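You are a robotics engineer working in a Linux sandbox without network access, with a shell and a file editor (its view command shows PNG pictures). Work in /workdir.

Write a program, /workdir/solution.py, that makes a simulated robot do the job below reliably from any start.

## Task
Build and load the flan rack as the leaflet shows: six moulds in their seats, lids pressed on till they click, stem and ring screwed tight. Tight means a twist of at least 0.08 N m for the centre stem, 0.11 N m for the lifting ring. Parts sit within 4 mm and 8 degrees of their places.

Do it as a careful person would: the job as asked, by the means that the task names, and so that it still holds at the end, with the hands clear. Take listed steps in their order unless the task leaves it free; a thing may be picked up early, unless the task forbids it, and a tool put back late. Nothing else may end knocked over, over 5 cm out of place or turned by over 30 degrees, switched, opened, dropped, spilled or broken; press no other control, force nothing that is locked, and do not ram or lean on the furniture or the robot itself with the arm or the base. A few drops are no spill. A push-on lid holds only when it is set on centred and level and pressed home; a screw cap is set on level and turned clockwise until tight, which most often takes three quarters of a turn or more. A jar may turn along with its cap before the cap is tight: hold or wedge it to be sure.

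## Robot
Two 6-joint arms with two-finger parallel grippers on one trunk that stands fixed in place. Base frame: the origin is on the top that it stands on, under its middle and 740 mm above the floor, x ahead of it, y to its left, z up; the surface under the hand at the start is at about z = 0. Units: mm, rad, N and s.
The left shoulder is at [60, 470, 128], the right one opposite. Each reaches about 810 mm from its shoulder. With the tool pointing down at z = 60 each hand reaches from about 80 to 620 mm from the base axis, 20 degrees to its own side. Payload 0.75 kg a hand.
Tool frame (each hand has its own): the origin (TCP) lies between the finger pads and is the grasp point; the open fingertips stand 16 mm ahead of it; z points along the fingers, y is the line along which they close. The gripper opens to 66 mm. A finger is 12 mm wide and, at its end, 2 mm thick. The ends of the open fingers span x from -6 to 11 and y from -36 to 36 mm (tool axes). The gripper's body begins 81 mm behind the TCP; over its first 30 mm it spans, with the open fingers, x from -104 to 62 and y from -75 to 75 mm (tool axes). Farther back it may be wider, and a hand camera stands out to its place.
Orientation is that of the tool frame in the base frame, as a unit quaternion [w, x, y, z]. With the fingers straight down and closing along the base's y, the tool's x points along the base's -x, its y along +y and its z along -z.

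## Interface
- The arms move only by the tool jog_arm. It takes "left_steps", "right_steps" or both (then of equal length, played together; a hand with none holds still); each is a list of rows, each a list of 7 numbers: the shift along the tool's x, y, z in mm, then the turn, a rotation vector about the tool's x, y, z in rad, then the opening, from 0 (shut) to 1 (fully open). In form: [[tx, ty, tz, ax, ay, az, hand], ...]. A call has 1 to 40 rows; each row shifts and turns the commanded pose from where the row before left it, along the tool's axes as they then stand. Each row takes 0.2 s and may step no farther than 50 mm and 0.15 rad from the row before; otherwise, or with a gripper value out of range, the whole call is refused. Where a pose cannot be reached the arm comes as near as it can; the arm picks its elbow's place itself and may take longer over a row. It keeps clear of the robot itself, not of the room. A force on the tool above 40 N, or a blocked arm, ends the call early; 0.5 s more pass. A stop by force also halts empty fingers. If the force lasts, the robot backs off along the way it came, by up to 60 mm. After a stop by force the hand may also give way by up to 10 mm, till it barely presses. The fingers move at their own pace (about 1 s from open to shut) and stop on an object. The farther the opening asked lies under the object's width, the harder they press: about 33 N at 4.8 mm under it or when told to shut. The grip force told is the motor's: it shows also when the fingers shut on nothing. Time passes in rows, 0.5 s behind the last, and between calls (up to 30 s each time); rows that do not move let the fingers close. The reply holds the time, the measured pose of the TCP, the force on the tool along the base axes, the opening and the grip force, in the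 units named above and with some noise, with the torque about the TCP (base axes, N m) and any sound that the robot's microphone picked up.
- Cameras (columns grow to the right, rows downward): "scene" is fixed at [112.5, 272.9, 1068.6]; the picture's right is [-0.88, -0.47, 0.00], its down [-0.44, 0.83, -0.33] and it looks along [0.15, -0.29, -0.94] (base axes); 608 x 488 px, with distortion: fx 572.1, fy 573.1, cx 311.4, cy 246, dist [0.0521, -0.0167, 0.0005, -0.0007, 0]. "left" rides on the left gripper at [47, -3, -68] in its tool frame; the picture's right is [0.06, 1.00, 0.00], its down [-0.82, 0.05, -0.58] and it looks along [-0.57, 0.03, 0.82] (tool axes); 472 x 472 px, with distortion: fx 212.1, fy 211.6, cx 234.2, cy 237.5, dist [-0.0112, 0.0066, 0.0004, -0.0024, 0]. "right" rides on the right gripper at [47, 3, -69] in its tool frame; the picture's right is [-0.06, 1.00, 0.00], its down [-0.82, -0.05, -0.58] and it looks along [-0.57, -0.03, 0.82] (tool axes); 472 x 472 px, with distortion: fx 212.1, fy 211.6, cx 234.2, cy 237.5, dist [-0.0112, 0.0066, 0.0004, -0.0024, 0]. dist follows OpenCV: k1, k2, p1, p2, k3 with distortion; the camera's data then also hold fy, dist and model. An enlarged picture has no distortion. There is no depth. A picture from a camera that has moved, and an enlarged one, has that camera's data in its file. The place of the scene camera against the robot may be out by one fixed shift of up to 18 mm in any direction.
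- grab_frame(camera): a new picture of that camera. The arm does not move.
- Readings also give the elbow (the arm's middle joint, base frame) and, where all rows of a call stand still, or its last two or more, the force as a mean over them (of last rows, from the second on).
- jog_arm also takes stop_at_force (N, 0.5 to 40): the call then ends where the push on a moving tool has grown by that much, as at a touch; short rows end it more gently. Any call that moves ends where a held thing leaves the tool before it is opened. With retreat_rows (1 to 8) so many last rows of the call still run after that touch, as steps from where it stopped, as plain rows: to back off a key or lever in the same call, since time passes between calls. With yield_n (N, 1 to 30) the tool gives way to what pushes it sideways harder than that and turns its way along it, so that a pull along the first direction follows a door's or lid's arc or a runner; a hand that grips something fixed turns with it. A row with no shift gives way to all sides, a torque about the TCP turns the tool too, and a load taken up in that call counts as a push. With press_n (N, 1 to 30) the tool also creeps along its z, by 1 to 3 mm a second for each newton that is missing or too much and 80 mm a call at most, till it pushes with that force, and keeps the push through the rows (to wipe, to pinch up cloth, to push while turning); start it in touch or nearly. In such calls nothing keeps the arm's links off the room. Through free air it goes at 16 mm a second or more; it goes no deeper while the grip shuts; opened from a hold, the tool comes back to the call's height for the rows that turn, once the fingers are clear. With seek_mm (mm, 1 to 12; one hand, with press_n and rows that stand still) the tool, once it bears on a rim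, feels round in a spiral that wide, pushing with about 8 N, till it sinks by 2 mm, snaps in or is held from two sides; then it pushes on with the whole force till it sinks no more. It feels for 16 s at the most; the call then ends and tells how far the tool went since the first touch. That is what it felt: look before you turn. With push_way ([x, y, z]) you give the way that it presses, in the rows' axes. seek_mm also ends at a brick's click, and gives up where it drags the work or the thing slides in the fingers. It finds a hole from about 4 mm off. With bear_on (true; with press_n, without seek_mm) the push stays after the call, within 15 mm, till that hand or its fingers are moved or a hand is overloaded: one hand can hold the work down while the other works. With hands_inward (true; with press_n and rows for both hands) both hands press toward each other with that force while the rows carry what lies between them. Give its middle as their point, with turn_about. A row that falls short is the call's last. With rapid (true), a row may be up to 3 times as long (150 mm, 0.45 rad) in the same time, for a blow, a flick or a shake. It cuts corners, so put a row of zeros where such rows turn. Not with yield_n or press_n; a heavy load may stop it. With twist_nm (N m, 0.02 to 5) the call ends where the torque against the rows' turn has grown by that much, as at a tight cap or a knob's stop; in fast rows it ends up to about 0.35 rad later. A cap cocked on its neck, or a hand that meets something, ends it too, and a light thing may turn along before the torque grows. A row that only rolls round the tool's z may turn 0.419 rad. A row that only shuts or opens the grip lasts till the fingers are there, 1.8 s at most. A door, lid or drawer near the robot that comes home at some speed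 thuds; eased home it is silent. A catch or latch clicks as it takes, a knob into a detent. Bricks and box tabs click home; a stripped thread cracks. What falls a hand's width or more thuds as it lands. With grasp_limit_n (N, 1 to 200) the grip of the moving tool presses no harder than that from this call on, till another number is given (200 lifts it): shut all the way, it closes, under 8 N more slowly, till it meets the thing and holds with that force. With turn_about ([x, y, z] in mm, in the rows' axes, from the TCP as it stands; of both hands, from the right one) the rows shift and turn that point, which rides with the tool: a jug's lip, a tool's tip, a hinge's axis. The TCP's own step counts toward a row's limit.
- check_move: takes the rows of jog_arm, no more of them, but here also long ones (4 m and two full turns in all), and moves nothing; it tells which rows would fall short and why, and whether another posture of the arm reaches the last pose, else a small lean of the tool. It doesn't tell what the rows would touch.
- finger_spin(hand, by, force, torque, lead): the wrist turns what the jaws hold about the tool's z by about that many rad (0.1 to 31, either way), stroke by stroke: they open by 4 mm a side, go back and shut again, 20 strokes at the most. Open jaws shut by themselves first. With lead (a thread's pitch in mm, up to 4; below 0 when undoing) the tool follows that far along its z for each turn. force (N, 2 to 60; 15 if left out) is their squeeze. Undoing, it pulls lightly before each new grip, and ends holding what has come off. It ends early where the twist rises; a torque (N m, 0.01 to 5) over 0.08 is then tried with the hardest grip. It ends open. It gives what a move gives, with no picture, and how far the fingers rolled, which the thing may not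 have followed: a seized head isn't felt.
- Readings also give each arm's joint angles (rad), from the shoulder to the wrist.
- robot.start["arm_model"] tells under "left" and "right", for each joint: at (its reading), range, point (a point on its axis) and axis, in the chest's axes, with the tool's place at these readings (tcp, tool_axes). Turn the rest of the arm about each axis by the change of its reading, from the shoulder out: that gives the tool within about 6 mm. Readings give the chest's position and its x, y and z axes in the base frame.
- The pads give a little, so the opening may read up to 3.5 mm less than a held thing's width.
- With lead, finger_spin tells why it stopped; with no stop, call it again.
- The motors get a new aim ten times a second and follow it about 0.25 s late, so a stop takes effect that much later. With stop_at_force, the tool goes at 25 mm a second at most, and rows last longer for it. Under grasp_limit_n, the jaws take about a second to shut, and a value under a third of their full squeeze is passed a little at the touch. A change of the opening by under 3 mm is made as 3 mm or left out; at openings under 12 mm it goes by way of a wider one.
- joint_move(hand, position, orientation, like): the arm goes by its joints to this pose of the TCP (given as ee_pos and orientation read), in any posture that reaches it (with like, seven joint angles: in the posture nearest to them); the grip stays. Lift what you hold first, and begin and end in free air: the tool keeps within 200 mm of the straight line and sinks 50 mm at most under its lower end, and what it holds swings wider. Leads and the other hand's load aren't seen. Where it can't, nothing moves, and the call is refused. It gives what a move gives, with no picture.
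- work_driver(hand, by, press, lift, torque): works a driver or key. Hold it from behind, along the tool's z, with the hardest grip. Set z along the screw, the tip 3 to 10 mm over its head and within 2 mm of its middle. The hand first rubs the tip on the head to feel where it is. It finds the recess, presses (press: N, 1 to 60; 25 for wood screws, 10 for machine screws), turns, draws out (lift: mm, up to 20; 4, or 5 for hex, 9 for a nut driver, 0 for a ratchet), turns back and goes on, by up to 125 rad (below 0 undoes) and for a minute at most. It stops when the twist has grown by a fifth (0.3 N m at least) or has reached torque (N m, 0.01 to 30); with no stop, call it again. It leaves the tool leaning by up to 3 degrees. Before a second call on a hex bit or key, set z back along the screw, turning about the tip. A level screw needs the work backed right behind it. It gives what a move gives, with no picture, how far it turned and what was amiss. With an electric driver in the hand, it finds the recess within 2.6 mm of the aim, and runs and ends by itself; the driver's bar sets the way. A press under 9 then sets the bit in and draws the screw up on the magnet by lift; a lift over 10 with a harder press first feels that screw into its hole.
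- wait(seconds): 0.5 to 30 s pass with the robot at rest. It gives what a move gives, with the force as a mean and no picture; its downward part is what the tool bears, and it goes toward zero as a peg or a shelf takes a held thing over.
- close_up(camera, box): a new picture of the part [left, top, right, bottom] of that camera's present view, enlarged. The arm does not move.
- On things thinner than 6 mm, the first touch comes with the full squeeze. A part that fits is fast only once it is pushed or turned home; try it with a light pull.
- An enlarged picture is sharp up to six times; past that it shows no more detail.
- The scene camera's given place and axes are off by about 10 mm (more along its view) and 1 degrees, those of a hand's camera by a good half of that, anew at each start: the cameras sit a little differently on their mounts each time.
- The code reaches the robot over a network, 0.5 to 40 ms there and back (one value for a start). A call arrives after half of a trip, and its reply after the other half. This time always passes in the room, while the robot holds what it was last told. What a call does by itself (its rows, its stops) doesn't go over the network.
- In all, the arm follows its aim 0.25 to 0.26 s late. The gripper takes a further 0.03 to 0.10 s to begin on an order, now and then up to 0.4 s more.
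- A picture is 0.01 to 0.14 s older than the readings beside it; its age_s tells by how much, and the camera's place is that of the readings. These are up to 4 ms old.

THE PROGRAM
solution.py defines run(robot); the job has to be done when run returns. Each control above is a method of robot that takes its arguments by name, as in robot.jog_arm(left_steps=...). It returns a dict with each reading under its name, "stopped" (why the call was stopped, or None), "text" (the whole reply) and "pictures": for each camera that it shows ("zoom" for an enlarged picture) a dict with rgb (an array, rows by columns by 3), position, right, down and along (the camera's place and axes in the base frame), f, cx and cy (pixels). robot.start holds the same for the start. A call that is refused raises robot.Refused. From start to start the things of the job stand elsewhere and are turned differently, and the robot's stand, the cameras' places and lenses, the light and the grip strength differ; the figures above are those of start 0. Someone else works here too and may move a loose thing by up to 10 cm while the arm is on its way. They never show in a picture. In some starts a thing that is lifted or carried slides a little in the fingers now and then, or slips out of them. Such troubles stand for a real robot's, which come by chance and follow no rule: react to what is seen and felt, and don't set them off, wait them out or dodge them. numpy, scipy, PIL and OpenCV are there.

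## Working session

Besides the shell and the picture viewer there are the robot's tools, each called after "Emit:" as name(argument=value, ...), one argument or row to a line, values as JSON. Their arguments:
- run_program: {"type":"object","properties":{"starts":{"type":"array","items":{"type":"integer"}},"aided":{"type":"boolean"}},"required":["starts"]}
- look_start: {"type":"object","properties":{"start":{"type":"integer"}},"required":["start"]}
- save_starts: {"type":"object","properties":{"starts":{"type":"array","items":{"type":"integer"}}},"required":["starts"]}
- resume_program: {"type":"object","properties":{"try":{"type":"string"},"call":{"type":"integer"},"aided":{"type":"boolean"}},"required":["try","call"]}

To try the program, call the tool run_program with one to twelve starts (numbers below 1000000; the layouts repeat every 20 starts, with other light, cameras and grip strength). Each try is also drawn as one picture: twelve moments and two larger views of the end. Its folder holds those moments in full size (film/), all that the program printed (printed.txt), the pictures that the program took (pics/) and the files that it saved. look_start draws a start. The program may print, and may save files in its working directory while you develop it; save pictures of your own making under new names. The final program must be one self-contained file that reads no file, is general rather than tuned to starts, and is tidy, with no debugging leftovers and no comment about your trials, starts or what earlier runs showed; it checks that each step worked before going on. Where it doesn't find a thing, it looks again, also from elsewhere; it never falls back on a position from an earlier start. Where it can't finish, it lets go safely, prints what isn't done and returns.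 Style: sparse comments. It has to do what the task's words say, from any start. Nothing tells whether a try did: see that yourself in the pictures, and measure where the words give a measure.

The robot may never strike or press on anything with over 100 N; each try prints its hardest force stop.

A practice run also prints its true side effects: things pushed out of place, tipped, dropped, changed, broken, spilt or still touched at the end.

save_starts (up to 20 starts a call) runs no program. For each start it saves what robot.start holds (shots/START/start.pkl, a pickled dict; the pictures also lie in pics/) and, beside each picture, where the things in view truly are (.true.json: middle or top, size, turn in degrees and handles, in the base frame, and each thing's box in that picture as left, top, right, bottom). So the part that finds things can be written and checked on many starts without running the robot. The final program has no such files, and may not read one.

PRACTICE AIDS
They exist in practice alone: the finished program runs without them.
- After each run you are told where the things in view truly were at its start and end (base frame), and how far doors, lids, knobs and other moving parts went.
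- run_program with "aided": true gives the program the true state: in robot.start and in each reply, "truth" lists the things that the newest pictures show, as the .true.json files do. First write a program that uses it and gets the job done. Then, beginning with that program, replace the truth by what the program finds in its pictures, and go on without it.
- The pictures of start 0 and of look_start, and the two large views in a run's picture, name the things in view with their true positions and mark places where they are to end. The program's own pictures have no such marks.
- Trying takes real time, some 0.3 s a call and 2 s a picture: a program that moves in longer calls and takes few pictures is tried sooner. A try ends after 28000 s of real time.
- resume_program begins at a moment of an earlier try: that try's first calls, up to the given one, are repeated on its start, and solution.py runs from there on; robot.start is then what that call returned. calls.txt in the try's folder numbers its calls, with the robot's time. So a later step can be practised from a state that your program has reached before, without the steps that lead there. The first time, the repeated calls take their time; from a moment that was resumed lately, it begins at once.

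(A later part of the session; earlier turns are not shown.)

```bash
cd /workdir; cat src/h_cell.py; cat src/g_arm.py; cat src/c_parts.py
```

```text
# ---------------------------------------------------------------- the table

class Thing:
    """A part, placed relative to what carries it: the table (None), another thing or an arm."""

    def __init__(self, shape, pose):
        self.shape, self.carrier, self.local, self.home = shape, None, pose, pose

    @property
    def pose(self):
        return self.carrier.pose @ self.local if self.carrier else self.local

    @pose.setter
    def pose(self, pose):
        local = self.carrier.pose.inv @ pose if self.carrier else pose
        self.local = Pose(local.p, rot(rotvec(local.R)))

    @property
    def cloud(self):
        return self.pose(self.shape.cloud)

    def hand_to(self, carrier):
        pose = self.pose
        self.carrier = carrier
        self.pose = pose


def block(xs, ys, zs):
    return np.array(list(itertools.product(xs, ys, zs)), float)


def solid(points):
    hull = ConvexHull(points)
    return points[hull.vertices], np.unique(hull.equations.round(2), axis=0)


def post(x, y, radius, height):
    return [radius * heading(a) + [x, y, z] for a in np.arange(0, TURN, 12 / radius) for z in np.arange(height, 0, -15)]


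HAND = [solid(block((-24, 32), (-75, 75), (-110, -76))), solid(block((-40, 32), (-30, 30), (-240, -87))),
        solid(block((20, 63), (-12, 12), (-96, -70))),
        solid(np.array([(x, y, z) for x, z in ((-113, -99), (-98, -96), (-38, -116), (-38, -137), (-85, -142),
                                                 (-117, -120)) for y in (-25, 25)], float))]
HAND_CORNERS = np.vstack([points for points, _ in HAND])
FIXTURES = np.array(post(0, 0, 25, 460) + post(0, 0, 55, 40) + post(60, 470, 113, 75) + post(60, -470, 113, 75)
                    + post(60, 470, 58, 190) + post(60, -470, 58, 190))


class Table:
    """What stands where, and how a hand gets about without touching it."""

    def __init__(self):
        self.things = []
        self.fixtures = FIXTURES

    def fence(self):
        """Keeps the hands off the leaflet and the bin, which stand just behind the parts."""
        back = max(thing.cloud[:, 0].max() for thing in self.things if thing.pose.p[1] > -230) + 14
        leaflet = [(back + 0.33 * z, y, z) for z in range(0, 300, 15) for y in range(-235, 236, 15)]
        bin_wall = [(back + x, y, z) for x, z in ((0, 35), (0, 65), (30, 75)) for y in range(250, 600, 15)]
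        self.fixtures = np.vstack([FIXTURES, leaflet, bin_wall])

    def loose(self, shape):
        return [thing for thing in self.things if thing.shape is shape and not thing.carrier]

    def carried(self, support):
        return [thing for thing in self.things if thing.carrier is support]

    def gauge(self, arm, opening=None, ignore=(), floor=TRAY_TOP, load=True):
        """A function that tells how much room the forearm, the hand and its load would have at a pose."""
        cloud = np.vstack([self.fixtures] + [thing.cloud for thing in self.things
                                             if thing is not arm.held and thing not in ignore])
        solids = HAND + [solid(side) for side in Fingers(arm.opening if opening is None else opening).sides]
        if arm.held and load:
            solids = solids + [solid(arm.held.local(arm.held.shape.cloud))]
        corners = np.vstack([points for points, _ in solids])
        boxes = [(points.min(0) - 30, points.max(0) + 30, faces) for points, faces in solids]
        tall = cloud[cloud[:, 2] > 110]

        def room(pose):
            wrist = pose(WRIST)
            forearm = arm.chain.elbow(wrist) - wrist
            along = ((tall - wrist) @ forearm / (forearm @ forearm)).clip(0, 1)
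            gap = norm(tall - wrist - along[:, None] * forearm, axis=1).min() - 25
            gap = min(gap, 30, pose(corners)[:, 2].min() - floor, pose(HAND_CORNERS)[:, 2].min() - TRAY_TOP)
            local = pose.inv(cloud[np.abs(cloud - pose.p).max(1) < 260])
            for low, high, faces in boxes:
                near = local[((local > low) & (local < high)).all(1)]
                if len(near):
                    gap = min(gap, (near @ faces[:, :3].T + faces[:, 3]).max(1).min())
            return gap

        return room

    def travel(self, arm, goal):
        """Goes to a pose by the lowest and straightest way that has room."""
        room, start = self.gauge(arm), arm.pose
        ends = [(start.p, room(start)), (goal.p, room(goal))]
        aside = np.cross(UP, heading(bearing(goal.p - start.p)))
        low = max(start.p[2], goal.p[2])
        routes = [[goal]]
        for height, detour in sorted(itertools.product((0, 25, 50, 80, 110, 150), (0, -70, 70, -140, 140)),
                                     key=lambda option: option[0] + abs(option[1])):
            route = [pose + (low + height - pose.p[2]) * UP for pose in (start, goal)]
            if detour:
                half = rot(rotvec(goal.R @ start.R.T) / 2) @ start.R
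                route.insert(1, Pose((route[0].p + route[1].p) / 2 + detour * aside, half))
            route = [pose for pose in route if min(norm(pose.p - start.p), norm(pose.p - goal.p)) > 1]
            routes.append([within_reach(arm, pose) for pose in route] + [goal])
        best, spare = None, -12 if ends[0][1] > 0 else -np.inf
        for route in routes:
            way = arm.plan(route)
            if way is None:
                continue
            least = 0
            for a, b in zip([arm.q] + way, way):
                for pose in (arm.chain.true(q)[0] for q in np.linspace(a, b, 4)[1:]):
                    need = min(18, *(gap - 1.5 + 0.25 * norm(pose.p - p) for p, gap in ends))
                    least = min(least, room(pose) - need)
                if least <= spare:
                    break
            if least > spare:
                best, spare = way, least
            if spare == 0:
                break
        arm.move(best)

    def shade(self, view, *but):
        """The same view, knowing what the other things hide."""
        view = copy.copy(view)
        view.blockers = view.blockers + [(thing.shape, thing.pose) for thing in self.things if thing not in but and any(
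            thing.cloud[:, 2].max() > other.pose.p[2] + 6 and apart(thing.pose.p, other.pose.p) < 150 for other in but)]
        return view


def within_reach(arm, pose):
    """The pose, leaned away from the shoulder as far as it takes to reach it."""
    axis = np.cross(heading(bearing(pose.p - arm.chain.shoulder)), UP)
    for lean in np.arange(0, 45, 4) * DEG:
        leaned = Pose(pose.p, rot(axis * lean) @ pose.R)
        if arm.chain.reach(leaned) is not None:
            return leaned
    return pose


def effort(arm, *poses):
    """A cost for working at these poses: turning the wrist far, a stretched or twisted arm, or a way that failed."""
    angles = [arm.chain.reach(pose) for pose in poses]
    if any(q is None for q in angles):
        return np.inf
    q, spare = angles[0], min(map(arm.chain.spare, angles))
    failed = sum(np.exp(-norm(q - setback) ** 2 / 0.35) for setback in arm.setbacks)
    return 1.2 * abs(q[5] - arm.q[5]) + 300 * max(0.4 - spare, 0) ** 2 + 2 * abs(q[3]) + 10 * failed


# ---------------------------------------------------------------- one arm

FULL_OPENING = 66.0
PAD = np.array([2.5, 0, 10])  # where the fingers bear on a part
PLAY = np.array([12, 16, 22, 10, 8, 12]) / 1000  # how far a joint's aim goes back before the joint follows
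STIFFNESS = np.array([230, 230, 210, 55, 80, 15]) * 1000  # N mm per rad
MOST_TRAIL = np.array([25, 65, 50, 25, 30, 30]) / 1000


def pointing(yaw, lean=0.0):
    """Fingers down, the camera facing along yaw, and the fingertips swung that way by lean."""
    return rot(UP * yaw) @ rot([0, np.pi - lean, 0])


class Arm:
    def __init__(self, robot, side):
        self.robot, self.side = robot, side
        self.chain = Chain(robot.start, side)
        self.read(robot.start)
        self.aim = self.q.copy()
        self.trail = np.zeros(6)
        self.grip = FULL_OPENING
        self.held = None
        self.clicked = False
        self.setbacks = []  # postures in which the present step has gone wrong

    def read(self, reading):
        side = self.side
        self.q = self.chain.refine(reported_pose(reading, side), np.array(reading[side + "_joint angles"])[JOINTS])
        self.opening = reading[side + "_opening"]

    def hear(self, reply):
        self.clicked |= any(word in reply["text"] for word in ("snap", "click"))
        return reply

    @property
    def pose(self):
        return self.chain.true(self.q)[0]

    def eye(self, pose):
        """The view, without a new picture, that the camera would have from a pose of the tool."""
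        view = copy.copy(self.chain.lens)
        view.pose, view.blockers = pose @ self.chain.mount(), [(Fingers(self.opening), pose)]
        return view

    def look(self, points=None):
        """A picture; if points are given, an enlarged one that holds them."""
        if points is None:
            return self.take(self.hear(self.robot.grab_frame(camera=self.side))["pictures"][self.side])
        view = self.eye(self.pose)
        pixels = view.project(points).clip(0, view.size - 1)
        least = max(45, 12000 / norm(points.mean(0) - view.pose.p))
        half = min(max(np.ptp(pixels, axis=0).max() / 2 + 14, least), view.size.min() / 2 - 1)
        middle = np.clip((pixels.min(0) + pixels.max(0)) / 2, half, view.size - 1 - half)
        return self.zoom([*(middle - half), *(middle + half)])

    def zoom(self, box):
        return self.take(self.hear(self.robot.close_up(camera=self.side, box=[int(v) for v in box]))["pictures"]["zoom"])

    def take(self, picture):
        view = View(picture)
        self.q = self.chain.refine(view.told @ self.chain.told_mount.inv, self.q)
        view.pose, view.blockers = self.pose @ self.chain.mount(), [(Fingers(self.opening), self.pose)]
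        return view

    def viewpoint(self, target, yaw, lean, distance, off=12 * DEG):
        """The tool pose from which the target shows that far off the fingers' direction."""
        R = pointing(yaw, lean)
        return Pose(target - R @ (self.chain.mount().p + distance * np.array([-np.sin(off), 0, np.cos(off)])), R)

    def jog(self, steps, **options):
        grip = float(np.clip(self.grip / FULL_OPENING, 0, 1))
        reply = self.robot.jog_arm(**{self.side + "_steps": [[*map(float, step), grip] for step in steps]}, **options)
        self.read(self.hear(reply))
        if reply["stopped"]:
            self.aim = self.q.copy()
        return reply

    def follow(self, aims, **options):
        """Plays joint aims as rows, none of them longer than a row may be."""
        steps, last = [], self.aim
        for aim in aims:
            step = self.chain.told(aim)[0].minus(self.chain.told(last)[0])
            count = int(max(norm(step[:3]) / 46, norm(step[3:]) / 0.135, np.abs(aim - last).max() / 0.25)) + 1
            poses = [self.chain.told(q)[0] for q in np.linspace(last, aim, count + 1)]
            steps += [(a.inv @ b).minus(Pose()) for a, b in zip(poses, poses[1:])]
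            last = aim
        self.aim = last
        for first in range(0, len(steps), 40):
            reply = self.jog(steps[first:first + 40], **options)
            if reply["stopped"]:
                break
        return reply

    def follow_freely(self, aims):
        stopped = self.follow(aims)["stopped"]
        if stopped:
            raise Trouble(f"the {self.side} arm was stopped: {stopped}")

    def line(self, a, b, speed):
        """Joint angles along a straight way of the tool from a to b, eased at both ends, or None."""
        start, end = self.chain.true(a)[0], self.chain.true(b)[0]
        bend = rotvec(swing(start.axis, end.axis))
        roll = abs(b[5] - a[5] - (b[0] - a[0]))
        count = int(max(norm(end.p - start.p) / speed, np.hypot(norm(bend), roll) / 0.125)) + 2
        ease = np.minimum(np.minimum(np.arange(count), np.arange(count)[::-1]) + 1, 2)
        q, way = a, []
        for s in np.cumsum(ease)[:-1] / ease.sum():
            now = self.chain.true(q)[0]
            goal = Pose(start.p + s * (end.p - start.p), swing(now.axis, rot(s * bend) @ start.axis) @ now.R)
            q = self.chain.solve(goal, q)
            if q is None:
                return None
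            q = np.r_[q[:5], a[5] + s * (b[5] - a[5])]
            way.append(q)
        return way + [b]

    def plan(self, goals, speed=35):
        way = [self.q]
        for goal in goals:
            q = self.chain.reach(goal)
            line = None if q is None else self.line(way[-1], q, speed)
            if line is None:
                return None
            way += line
        return way[1:]

    def move(self, way):
        if way is None:
            raise Unreachable(f"the {self.side} arm can't get there")
        self.follow_freely(way + way[-1:])
        self.aim = self.q + np.clip(self.aim - self.q, -MOST_TRAIL, MOST_TRAIL)

    def go(self, *goals, speed=35):
        self.move(self.plan(goals, speed))

    def lower(self, goal, learn=0.7, free=UP):
        """Comes down onto a pose in the same manner each time, so that friction leaves the same trail to allow for."""
        side = np.cross(UP, heading(bearing(goal.p - self.chain.shoulder)))
        if side @ free < 0:
            side = -side
        q, aims = self.chain.reach(goal, margin=0), []
        for height, swerve in ((22, 5), (22, 5), (18, 2.5), (14, 0), (10, 0), (6, 0), (3, 0), (1.5, 0), (0, 0), (0, 0)):
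            q = None if q is None else self.chain.solve(goal + height * UP + swerve * side, q)
            if q is None:
                raise Unreachable(f"the {self.side} arm can't get there")
            aims.append(q + self.trail)
        self.follow_freely(aims)
        self.trail += learn * (np.clip(self.aim - self.q, -MOST_TRAIL, MOST_TRAIL) - self.trail)

    def bear_down(self, start, depth, force=0.0, turn=0.0):
        """Aims that far below an earlier aim, turned about the upright through the pads, and adds a downward force."""
        pose = self.chain.true(start)[0]
        pivot = Pose(pose(PAD))
        aim = self.chain.solve(pivot @ level(-depth * UP, turn) @ pivot.inv @ pose, start)
        if aim is None:
            raise Unreachable(f"the {self.side} arm can't get there")
        aim = aim - force * self.chain.true(self.q)[1][2] / STIFFNESS
        change = self.chain.true(aim)[0].minus(self.chain.true(self.aim)[0])
        return self.follow(np.linspace(self.aim, aim, int(max(norm(change[:3]) / 2.5, norm(change[3:]) / 0.025)) + 2)[1:])

    def lift(self, move, speed=8):
        """Leaves a contact in a straight line, each joint leading by what its friction will hold back."""
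        start, q, aims = self.pose, self.q, []
        for s in np.linspace(0, 1, int(norm(move) / speed) + 2)[1:]:
            q = self.chain.solve(start + s * move, q)
            if q is None or q[2] < 0.25:
                break
            aims.append(q + self.trail + PLAY * np.clip((q - self.q) / 0.006, -1, 1))
        self.move(aims or [self.q])

    def roll(self, angle, step, **options):
        """Turns the last joint alone."""
        count = int(abs(angle) / step) + 1
        self.aim = self.aim + [0, 0, 0, 0, 0, angle]
        return self.jog([[0, 0, 0, 0, 0, angle / count]] * count, **options)

    def relax(self):
        """Takes the push off what the hand bears on."""
        self.follow([self.q + self.trail])

    def set_grip(self, width):
        self.grip = width
        self.jog([np.zeros(6)])


def thirds(radius, phase=0.0):
    return [radius * heading(phase + k * TURN / 3) for k in range(3)]


def is_blue(c):
    return c[..., 2] - 0.6 * c[..., 0] - 0.4 * c[..., 1] > 0.06 * (c.sum(-1) + 30)


def is_red(c):
    return c[..., 0] - c[..., 1] > np.maximum(35, 3 * (c[..., 1] - c[..., 2]))


def is_metal(c):
    return (np.ptp(c, axis=-1) < 0.33 * c.max(-1)) & (c.max(-1) > 65)


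def is_black(c):
    return (c.max(-1) < 85) & (np.ptp(c, axis=-1) < 22)


def is_brass(c):
    return (c[..., 2] < 0.5 * c[..., 1]) & (c[..., 1] > 0.5 * c[..., 0])


def seat_bodies(z):
    return [(c[:2], [(25.5, z), (25.5, z + 5), (23.3, z + 5), (22.1, z + 3.8), (22.1, z)]) for c in SEATS]


PEGS, SEATS = thirds(69.0), thirds(47.0, np.pi / 3)
AXIS = (0, 0)
TRAY_TOP = 8.0
BASE = Shape("footed rack",
             [(AXIS, [(0, 9.8), (80.9, 9.8), (80.9, 16), (0, 16)]),
              (AXIS, [(2.8, 16), (2.8, 27), (1.8, 28), (0, 28)])]
             + [(c[:2], [(3.5, 16), (3.5, 28.9), (2.4, 30), (0, 30)]) for c in PEGS] + seat_bodies(16),
             colour=is_blue)
UPPER = Shape("upper rack",
              [(AXIS, [(5.9, 0), (80.9, 0), (80.9, 4), (11, 4), (11, 24), (5.9, 24), (5.9, 0)])]
              + [(c[:2], [(4.5, 4), (4.5, 0)]) for c in PEGS] + seat_bodies(4),
              colour=is_blue)
MOULD = Shape("mould", [(AXIS, [(0, 0), (19.8, 0), (20.8, 1), (20.8, 6), (26, 32), (26, 40), (23, 40), (23, 32),
                                (18, 5.8), (0, 5.8)])], colour=is_metal)
LID = Shape("lid", [(AXIS, [(0, 0), (28.7, 0), (28.7, 8), (6.9, 8), (6.9, 20), (5.5, 21.4), (0, 21.4)])],
            colour=is_red)
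PILLAR = Shape("pillar", [(AXIS, [(0, 0), (7, 0), (7, 68), (3.5, 68), (3.5, 75.9), (2.4, 77), (0, 77)])],
               colour=is_metal)
SLEEVE = Shape("sleeve", [(AXIS, [(0, 0), (9.5, 0), (9.5, 34), (6, 34), (6, 0)])], colour=is_black)
STEM = Shape("stem", [(AXIS, [(0, 0), (7, 0), (7, 66.8), (5, 68), (5, 126.4), (3, 127.6), (3, 137), (2, 138), (0, 138)])],
             colour=is_metal)
RING = Shape("ring", [(AXIS, [(4.2, 0), (11, 0), (11, 15), (9.2, 16.2), (0, 16.2)])], loop=(31.3, 17.1, 2.8),
             colour=is_brass)
DECK = {BASE: 16, UPPER: 4}  # the height of each rack's top face
MOULD_FOOT, LID_FOOT = 1.0, 35.2  # how high a mould stands over its deck, and a lid over its mould's foot
```

```bash
cd /workdir; cat harness.py; cat sm.sh lg.sh; cat tmp/sol_batch.py; cat runs/032_start239/log.txt | grep -n "find\|stands\|TROUBLE\|STEP\|===" | head -80 | cut -c1-170
```

```text
import sys; sys.path.insert(0,'/workdir')
import core, pickle, time, traceback, os, copy
from core import *
np.set_printoptions(precision=1,suppress=True,linewidth=200,floatmode='fixed')
LOG=open('log.txt','w',buffering=1);N=[0];T=[0]
def log(*a): print(f'{N[0]:4d}',*a,file=LOG)
CAP=[2000];DROP=[None];START=int(os.getcwd().split('start')[-1].split('_')[0]) if 'start' in os.getcwd() else 0
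RNG=np.random.default_rng(START);PLAN={}
def inject(f,k):
    key=[a for a in k if a.endswith('_steps')][0];rows=k[key];tilt=DROP[0];DROP[0]=None
    w=min(1,(HELD[0]+9)/66);n=int(np.ceil(abs(tilt)/.14))
    f(**{key:rows+[[0,0,0,0,tilt/max(n,1),0,0]]*n+[[0]*7]*2+[[0]*6+[w]]*4});r=f(**{key:[[0]*7]});r=dict(r,stopped='INJECTED: the held thing left the tool');log('INJECT',r[key[:-6]+'_ee_pos'],'tilt',tilt);return r
HELD=[0]
class Spy:
    def __init__(s,r): s._r=r;s.start=r.start;s.Refused=r.Refused
    def __getattr__(s,n):
        f=getattr(s._r,n)
        def g(**k):
            N[0]+=1
            if N[0]>CAP[0]: raise SystemExit('call cap')
            r=inject(f,k) if n=='jog_arm' and DROP[0] is not None else f(**k)
            if 't' in r:T[0]=r['t']
            if n not in('grab_frame','close_up'):
                h=k.get('hand') or ('left' if 'left_steps' in k else 'right')
                extra=[l for l in r['text'].split('\n') if not l.startswith(('t:','left_','right_','chest','left joints','right joints'))]
                o={a:b for a,b in k.items() if not a.endswith('_steps')}
                if extra or o or r['stopped']: log('  >',n,o,r.get(h+'_ee_pos'),r.get(h+'_ft_force'),r.get(h+'_wrist_torque'),r.get(h+'_opening'),' | '.join(extra)[:400])
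            return r
        return g
def ps(p): return f'{p.p} t{p.tilt/DEG:.1f} y{p.yaw/DEG:.0f}'
core.log=log
LAST=[]
_fit=core.fit_shape
def fit_spy(shape,guess,views,*a,**k):
    f=_fit(shape,guess,views,*a,**k);LAST.append((shape,f,views));del LAST[:-4];return f
core.fit_shape=fit_spy
os.makedirs('ov',exist_ok=True)
def draw(thing,view,tag):
    im=view.rgb.astype(np.uint8).copy()
    for q in outline(thing.shape,thing.pose,view,5)[1]: cv2.circle(im,(int(round(q[0]*8)),int(round(q[1]*8))),6,(0,255,0),-1,shift=3)
    cv2.putText(im,f'{N[0]} {tag} {thing.shape.name}',(5,20),0,.6,(255,0,255),2);cv2.imwrite(f'ov/{N[0]:04d}_{tag}_{thing.shape.name.split()[0]}.jpg',im[...,::-1])
def hook(cls,name,after=None,before=None):
    f=getattr(cls,name)
    def g(s,*a,**k):
        c=before(s,*a,**k) if before else None
        r=f(s,*a,**k)
        if after: after(s,r,c,*a,**k)
        return r
    setattr(cls,name,g)
os.makedirs('vw',exist_ok=True)
def keep(shape,pose,view,tag):
    v=copy.copy(view);v.rgb=cv2.imencode('.png',view.rgb.astype(np.uint8))[1];v.field=None
    with open(f'vw/{N[0]:04d}_{tag}_{shape.name.split()[0]}.pkl','wb') as f:P(f).dump((shape,pose,v))
def log_fit(thing,f,view):
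    d=f.pose.minus(thing.pose);log('refit',thing.shape.name,'' if f.score>.33 else 'WEAK',f'{f.score:.2f}/{f.count}',ps(f.pose),'moved',d[:3],d[3:]/DEG);draw(Thing(thing.shape,f.pose),view,'fit');keep(thing.shape,thing.pose,view,'fit')
core.log_fit=log_fit
def log_held(arm,f,view):
    t=arm.held;L=arm.pose.inv@f.pose;d=L.minus(t.local);log('held',t.shape.name,'' if f.score>.36 else 'WEAK','SLID' if norm(L(UP*GRIPS[t.shape][0])-t.local(UP*GRIPS[t.shape][0]))>2.5 or norm(d[3:])>4*DEG else '',f'{f.score:.2f}/{f.count}','pad',L(UP*GRIPS[t.shape][0]),'axis',L.axis[:2]/DEG,'moved',d[:3],d[3:]/DEG,'open',arm.opening);draw(Thing(t.shape,f.pose),view,'held');keep(t.shape,t.pose,view,'held')
core.log_held=log_held
def a_lower(s,r,c,goal,*a,**k):
    d=s.pose.minus(goal);log('lower',s.side,goal.p,'miss',d[:3],d[3:]/DEG,'trail',s.trail*1000)
hook(Arm,'lift',lambda s,r,c,m,*a,**k:log('lift',s.side,m,'miss',s.pose.p-c-m),lambda s,*a,**k:s.pose.p)
hook(Arm,'lower',a_lower)
hook(Table,'travel',lambda s,r,c,arm,goal,*a,**k:log('travel',arm.side,ps(goal),'miss',arm.pose.p-goal.p,f'room {s.gauge(arm)(arm.pose):.0f} t={T[0]:.0f}'))
hook(Watcher,'survey',lambda s,r,c,arm,*a,**k:log('survey',arm.side,*[f'\n      {t.shape.name} {ps(t.pose)}' for t in s.things if t.shape in STOCK[arm.side] and not t.carrier]))
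hook(Chain,'calibrate',lambda s,r,c,*a,**k:log('calib',r[0].p,r[1].sum(),len(r[1]),s.errors*np.r_[[57.3]*9,[1]*6,[57.3]*3]))
def b_lift(s,m,*a,**k):
    if s.held and abs(m[2]-34)<1e-6 and s.held.shape in PLAN:
        sh=s.held.shape;PLAN[sh]-=1
        if PLAN[sh]==0: DROP[0]=-{MOULD:1.0,STEM:.25,PILLAR:.35,SLEEVE:.7,LID:.3}.get(sh,0);HELD[0]=GRIPS[sh][1]
hook(Arm,'lift',None,b_lift)
def b_survey(s,arm,views=(),*a,**k):
    if arm.side in s.scenery:
        with open(f'sv_{N[0]}.pkl','wb') as f:P(f).dump((N[0],s))
hook(Watcher,'survey',None,b_survey)
def a_scan(s,r,c,arm,*a,**k):
    if arm.side in s.scenery:
        with open(f'scan_{N[0]}.pkl','wb') as f:P(f).dump((N[0],r))
hook(Watcher,'scan',a_scan)
def v_get(v):
    d=dict(v.__dict__,field=None)
    if d['rgb'].ndim==3:d['rgb']=cv2.imencode('.jpg',d['rgb'],[cv2.IMWRITE_JPEG_QUALITY,97])[1].ravel();d['packed']=1
    return d
def v_set(v,d):
    v.__dict__.update(d)
    if v.__dict__.pop('packed',0):v.rgb=cv2.imdecode(v.rgb,1)
View.__getstate__=v_get;View.__setstate__=v_set
def v_copy(v):
    w=View.__new__(View);w.__dict__.update(v.__dict__);return w
View.__copy__=v_copy
D=[]
hook(Arm,'jog',lambda s,r,c,*a,**k:D.append((s.side,s.aim.copy(),s.q.copy(),r[s.side+'_ft_force'],r[s.side+'_wrist_torque'])))
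SH={k:v for k,v in vars(core).items() if isinstance(v,Shape)}
class P(pickle.Pickler):
    def persistent_id(s,o):
        if isinstance(o,Spy):return 'robot'
        if isinstance(o,Shape):return [k for k,v in SH.items() if v is o][0]
class U(pickle.Unpickler):
    def persistent_load(s,k): return s.robot if k=='robot' else SH[k]
def save(job,name):
    job.left.jog([np.zeros(6)])
    with open(f'ck_{name}.pkl','wb') as f:P(f).dump((N[0],job))
    pickle.dump(D,open('d.pkl','wb'));log('CHECKPOINT',name,f't={T[0]:.0f}')
def load(robot,path):
    u=U(open('/workdir/runs/'+path,'rb'));u.robot=Spy(robot);N[0],job=u.load()
    job.left.setbacks=[];job.right.setbacks=[];job.left.clicked=job.right.clicked=False;job.stem=next((t for t in job.things if t.shape is STEM and t.carrier),None)
    for t in job.things:t.local=Pose(t.local.p,rot(rotvec(t.local.R)))
    return job
def guarded(f):
    def run(robot):
        try:f(robot)
        except (Exception,SystemExit):
            e=traceback.format_exc();log(e);print(e.split('\n')[-2])
    return run
NAMES='prepare centre stem moulds lids pillars check upper sleeve ring moulds2 lids2 check2'.split()
def play(job,after=None,until=None):
    S=list(zip(NAMES,[f for _,f in job.steps()]))
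    for n,f in S[NAMES.index(after)+1 if after else 0:NAMES.index(until)+1 if until else None]:
        f();save(job,n)
    if not until: job.finish();print('DONE')
#!/bin/bash
for d in runs/$1; do echo "== $d"; grep -E "${2:-CHECK|JIGGLE|STUCK|SLID|Trouble|Error|stopped|crack|thud|TROUBLE|WEAK}" $d/log.txt | grep -Ev 'raise|except' | sed -E 's/([a-z ]*WEAK [0-9./]*) .*/\1/; s/(WEAK 0)\.([0-9]{2})/\1,\2/; s/([0-9]\.[0-9])[0-9]+/\1/g; s/\[ +/[/g; s/ +/ /g; s/CHECKPOINT ([a-z0-9]*) t=/<\1>/; s/> jog_arm.*(heard|stopped)/\1/; s/stopped in row.*torque grew.*/twist/; s/^ ?([0-9]+) (seated|offset|heard: snap)/\2/; s/seated //; s/refit //' | cut -c1-120 | tr '\n' ';' | sed 's/heard: snap;/!/g'; echo; done
#!/bin/bash
# run from to [grep -v pattern]
awk -v a=$2 -v b=$3 '$1+0>=a && $1+0<=b' runs/$1/log.txt | grep -Ev "${4:-zzzz}" | sed -E 's/ trail .*//; s/\[ +/[/g; s/ +/ /g; s/footed rack/base/' | cut -c1-${W:-170}
import sys; sys.path.insert(0,'/workdir')
from harness import *
@guarded
def run(robot):
    if 100<=START<200:
        for sh,n in [(STEM,1),(MOULD,6),(PILLAR,3),(SLEEVE,1),(RING,1),(LID,6),(BASE,1)]:
            if RNG.uniform()<{MOULD:1,PILLAR:.8,BASE:.2}.get(sh,.5): PLAN[sh]=int(RNG.integers(1,n+1))
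        log('PLAN',{k.name:v for k,v in PLAN.items()})
    play(Job(Spy(robot)),None,None)
18:  38 find mould [322.2 443.2   8.5] 0 0.5 524
21:  40 find mould [320.2 355.1   7.7] 0 0.48 611
24:  42 find mould [225.5 357.3   8.0] 0 0.47 425
27:  44 find mould [227.6 445.6   7.7] 0 0.44 239
30:  46 find mould [415.9 352.9   7.6] 1 0.41 389
33:  48 find mould [548.3 196.1   7.9] 4 0.35 220
36:  50 find mould [419.1 445.0   5.2] 1 0.32 428
39:  52 find pillar [228.5 269.4   7.7] 0 0.48 251
42:  54 find pillar [408.6 265.6   6.5] 0 0.43 175
45:  56 find pillar [543.4 201.9   8.7] 1 0.41 66
78:  96 find upper rack [412.4 -53.9   8.7] 0 0.52 1153
81:  98 find lid [ 410.3 -270.2    8.4] 0 0.51 302
84: 100 find lid [ 314.8 -359.2    7.7] 1 0.5 257
87: 102 find lid [ 396.7 -396.6    8.7] 15 0.48 331
90: 104 find lid [ 228.8 -269.0    8.2] 1 0.48 309
93: 106 find lid [ 315.9 -268.9    8.0] 1 0.47 255
96: 108 find lid [ 240.2 -399.4    4.6] 6 0.39 271
99: 110 find stem [ 421.4 -188.5    7.9] 0 0.45 282
102: 112 find sleeve [ 285.1 -190.9    9.2] 2 0.5 154
105: 114 find ring [  15.0 -190.4   12.2] 101 0.43 149
122: 119 TROUBLE Trouble('the footed rack is not where it was')
157: 159 TROUBLE Trouble('the stem has turned in the fingers')
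164: 165 TROUBLE Trouble('the stem has turned in the fingers')
461: 462 TROUBLE Trouble('the fingers missed the pillar')
471: 475 TROUBLE Trouble('the fingers missed the pillar')
480: 487 TROUBLE Trouble('the fingers missed the pillar')
490: 500 TROUBLE Trouble('the fingers missed the pillar')
498: 509 TROUBLE Trouble('the pillar is not where it was')
507: 530 stands mould [321.8 443.7   9.5] 0.52 533
508: 530 stands mould [226.6 446.0   9.6] 0.52 259
509: 530 stands mould [416.6 441.2   9.4] 0.51 449
510: 530 find pillar [538.4 179.7  16.2] 90 0.38 82
526: 542 TROUBLE Trouble('the fingers missed the pillar')
536: 555 TROUBLE Trouble('the fingers missed the pillar')
```

```bash
cd /workdir; W=190 ./lg.sh 032_start239 20 125 'lower|lift|travel' | head -90; ls runs/032_start239 | head -30; ls runs/032_start239/pics | head -50 | tr '\n' ' '
```

```text
 23 calib [201.3 -40.9 0.0] 10 10 [-0.0 0.3 -0.0 3.1 0.6 -6.0 -0.1 0.0 -0.1 0.2 0.0 0.8 -0.1 -6.3 0.2 0.3 0.4 -0.6]
 38 find mould [322.2 443.2 8.5] 0 0.5 524
 40 refit mould 0.53/430 [321.8 443.7 9.5] t0.3 y-0 moved [-0.4 0.5 1.0] [-0.1 0.1 -0.0]
 40 find mould [320.2 355.1 7.7] 0 0.48 611
 42 refit mould 0.51/429 [320.1 355.6 9.4] t0.2 y-0 moved [-0.1 0.5 1.7] [0.1 -0.4 -0.0]
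 42 find mould [225.5 357.3 8.0] 0 0.47 425
 44 refit mould 0.51/426 [225.0 357.5 9.8] t0.2 y0 moved [-0.4 0.2 1.8] [0.1 0.1 0.0]
 44 find mould [227.6 445.6 7.7] 0 0.44 239
 46 refit mould 0.52/425 [226.6 446.0 9.6] t0.3 y-0 moved [-1.0 0.3 1.9] [-0.1 0.3 -0.0]
 46 find mould [415.9 352.9 7.6] 1 0.41 389
 48 refit mould 0.60/442 [414.4 353.2 9.3] t0.2 y0 moved [-1.4 0.3 1.6] [0.1 0.8 -0.0]
 48 find mould [548.3 196.1 7.9] 4 0.35 220
 50 refit mould WEAK 0.20/377 [545.3 193.2 4.4] t3.8 y0 moved [-3.1 -2.9 -3.5] [-0.2 0.3 0.0]
 50 find mould [419.1 445.0 5.2] 1 0.32 428
 52 refit mould 0.59/441 [416.6 441.2 9.4] t0.3 y-0 moved [-2.5 -3.7 4.1] [-1.1 0.0 0.0]
 52 find pillar [228.5 269.4 7.7] 0 0.48 251
 54 refit pillar 0.58/173 [228.4 269.6 7.6] t0.1 y-0 moved [-0.1 0.2 -0.0] [0.5 -0.1 -0.0]
 54 find pillar [408.6 265.6 6.5] 0 0.43 175
 56 refit pillar 0.55/168 [408.7 265.5 7.8] t0.2 y-0 moved [0.2 -0.1 1.4] [-0.1 0.0 -0.0]
 56 find pillar [543.4 201.9 8.7] 1 0.41 66
 58 refit pillar 0.35/170 [542.0 200.8 8.9] t1.9 y2 moved [-1.4 -1.1 0.2] [-0.9 1.9 1.6]
 60 refit pillar 0.33/173 [541.9 203.1 8.1] t3.8 y1 moved [-0.1 2.3 -0.8] [2.7 0.5 -1.2]
 60 survey left 
 81 calib [201.9 -34.6 0.0] 10 10 [0.0 -0.1 0.1 0.7 2.3 -2.0 0.1 -0.1 -0.1 0.1 0.1 -0.2 0.8 0.9 -1.2 -0.0 0.2 0.2]
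 81 calib [201.3 -40.9 0.0] 10 10 [-1.1 -0.1 0.1 0.7 2.3 -2.0 0.1 -0.1 -0.1 -9.2 -3.3 -0.2 0.8 0.9 -1.2 -0.0 0.2 0.2]
 96 find upper rack [412.4 -53.9 8.7] 0 0.52 1153
 98 refit upper rack 0.58/814 [412.2 -53.8 8.5] t0.1 y-1 moved [-0.2 0.1 -0.2] [-0.0 -0.0 0.0]
 98 find lid [410.3 -270.2 8.4] 0 0.51 302
 100 refit lid 0.52/264 [409.1 -270.4 10.9] t0.1 y0 moved [-1.3 -0.2 2.4] [-0.1 0.1 0.0]
 100 find lid [314.8 -359.2 7.7] 1 0.5 257
 102 refit lid 0.58/261 [313.5 -358.9 11.0] t0.1 y0 moved [-1.3 0.3 3.3] [-0.1 0.7 0.0]
 102 find lid [396.7 -396.6 8.7] 15 0.48 331
 104 refit lid 0.52/263 [395.6 -396.6 10.9] t15.1 y-0 moved [-1.1 0.0 2.3] [0.2 0.4 0.1]
 104 find lid [228.8 -269.0 8.2] 1 0.48 309
 106 refit lid 0.58/260 [227.9 -269.7 11.3] t0.0 y-0 moved [-0.9 -0.7 3.2] [0.4 0.7 -0.0]
 106 find lid [315.9 -268.9 8.0] 1 0.47 255
 108 refit lid 0.58/262 [314.7 -269.3 11.2] t0.1 y-0 moved [-1.2 -0.4 3.2] [-0.2 0.9 -0.0]
 108 find lid [240.2 -399.4 4.6] 6 0.39 271
 110 refit lid 0.53/260 [238.7 -399.0 10.0] t13.3 y0 moved [-1.5 0.4 5.4] [10.1 4.6 0.8]
 110 find stem [421.4 -188.5 7.9] 0 0.45 282
 112 refit stem 0.55/166 [422.3 -187.7 7.8] t0.8 y0 moved [0.9 0.8 -0.1] [0.6 -0.4 0.1]
 112 find sleeve [285.1 -190.9 9.2] 2 0.5 154
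 114 refit sleeve 0.68/161 [284.9 -189.8 7.1] t0.1 y0 moved [-0.2 1.1 -2.1] [0.2 1.4 0.0]
 114 find ring [15.0 -190.4 12.2] 101 0.43 149
 116 refit ring 0.58/181 [15.0 -191.1 15.5] t103.2 y113 moved [0.0 -0.7 3.4] [0.6 2.7 -0.2]
 116 survey right 
 117 CHECKPOINT prepare t=169
 119 refit base WEAK 0.04/653 [199.6 -26.9 0.2] t0.6 y70 moved [-1.7 14.1 0.2] [0.3 0.5 -1.6]
 119 TROUBLE Trouble('the base is not where it was')
 124 refit base WEAK 0.03/826 [204.4 -35.2 0.7] t0.0 y72 moved [3.1 5.7 0.2] [0.0 -0.0 0.1]
 125 refit base 0.51/475 [244.9 8.0 0.2] t0.0 y71 moved [-0.3 -0.5 -0.3] [-0.0 0.0 -1.3]
calls.txt
ck_centre.pkl
ck_lids.pkl
ck_moulds.pkl
ck_prepare.pkl
ck_stem.pkl
d.pkl
film
film.png
log.txt
ov
pics
printed.txt
scan_530.pkl
solution.py
sv_515.pkl
vw
000_left.json 000_left.png 000_right.json 000_right.png 000_scene.json 000_scene.png 003_left.json 003_left.png 006_left.json 006_left.png 008_left.json 008_left.png 011_left.json 011_left.png 013_left.json 013_left.png 016_left.json 016_left.png 018_left.json 018_left.png 021_left.json 021_left.png 023_left.json 023_left.png 026_left.json 026_left.png 028_left.json 028_left.png 031_zoom.json 031_zoom.png 032_zoom.json 032_zoom.png 034_zoom.json 034_zoom.png 035_zoom.json 035_zoom.png 037_zoom.json 037_zoom.png 038_zoom.json 038_zoom.png 041_zoom.json 041_zoom.png 042_zoom.json 042_zoom.png 044_zoom.json 044_zoom.png 045_zoom.json 045_zoom.png 048_zoom.json 048_zoom.png 
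```

```bash
cd /workdir; python3 - <<'E'
import cv2,numpy as np
d='runs/032_start239/pics/'
n=['000_scene','031_zoom','032_zoom','034_zoom','035_zoom','037_zoom','038_zoom','041_zoom','042_zoom']
ims=[cv2.resize(cv2.imread(d+k+'.png'),(420,420)) for k in n]
cv2.imwrite('tmp/m1.png',np.vstack([np.hstack(ims[i:i+3]) for i in (0,3,6)]))
E
cat runs/032_start239/printed.txt | head -30
```

```text
the footed rack is not where it was: looking again
the stem has turned in the fingers: looking again
the stem has turned in the fingers: looking again
the fingers missed the pillar: looking again
the fingers missed the pillar: looking again
the fingers missed the pillar: looking again
the fingers missed the pillar: looking again
the pillar is not where it was: looking again
the fingers missed the pillar: looking again
core.Trouble: the fingers missed the pillar
```

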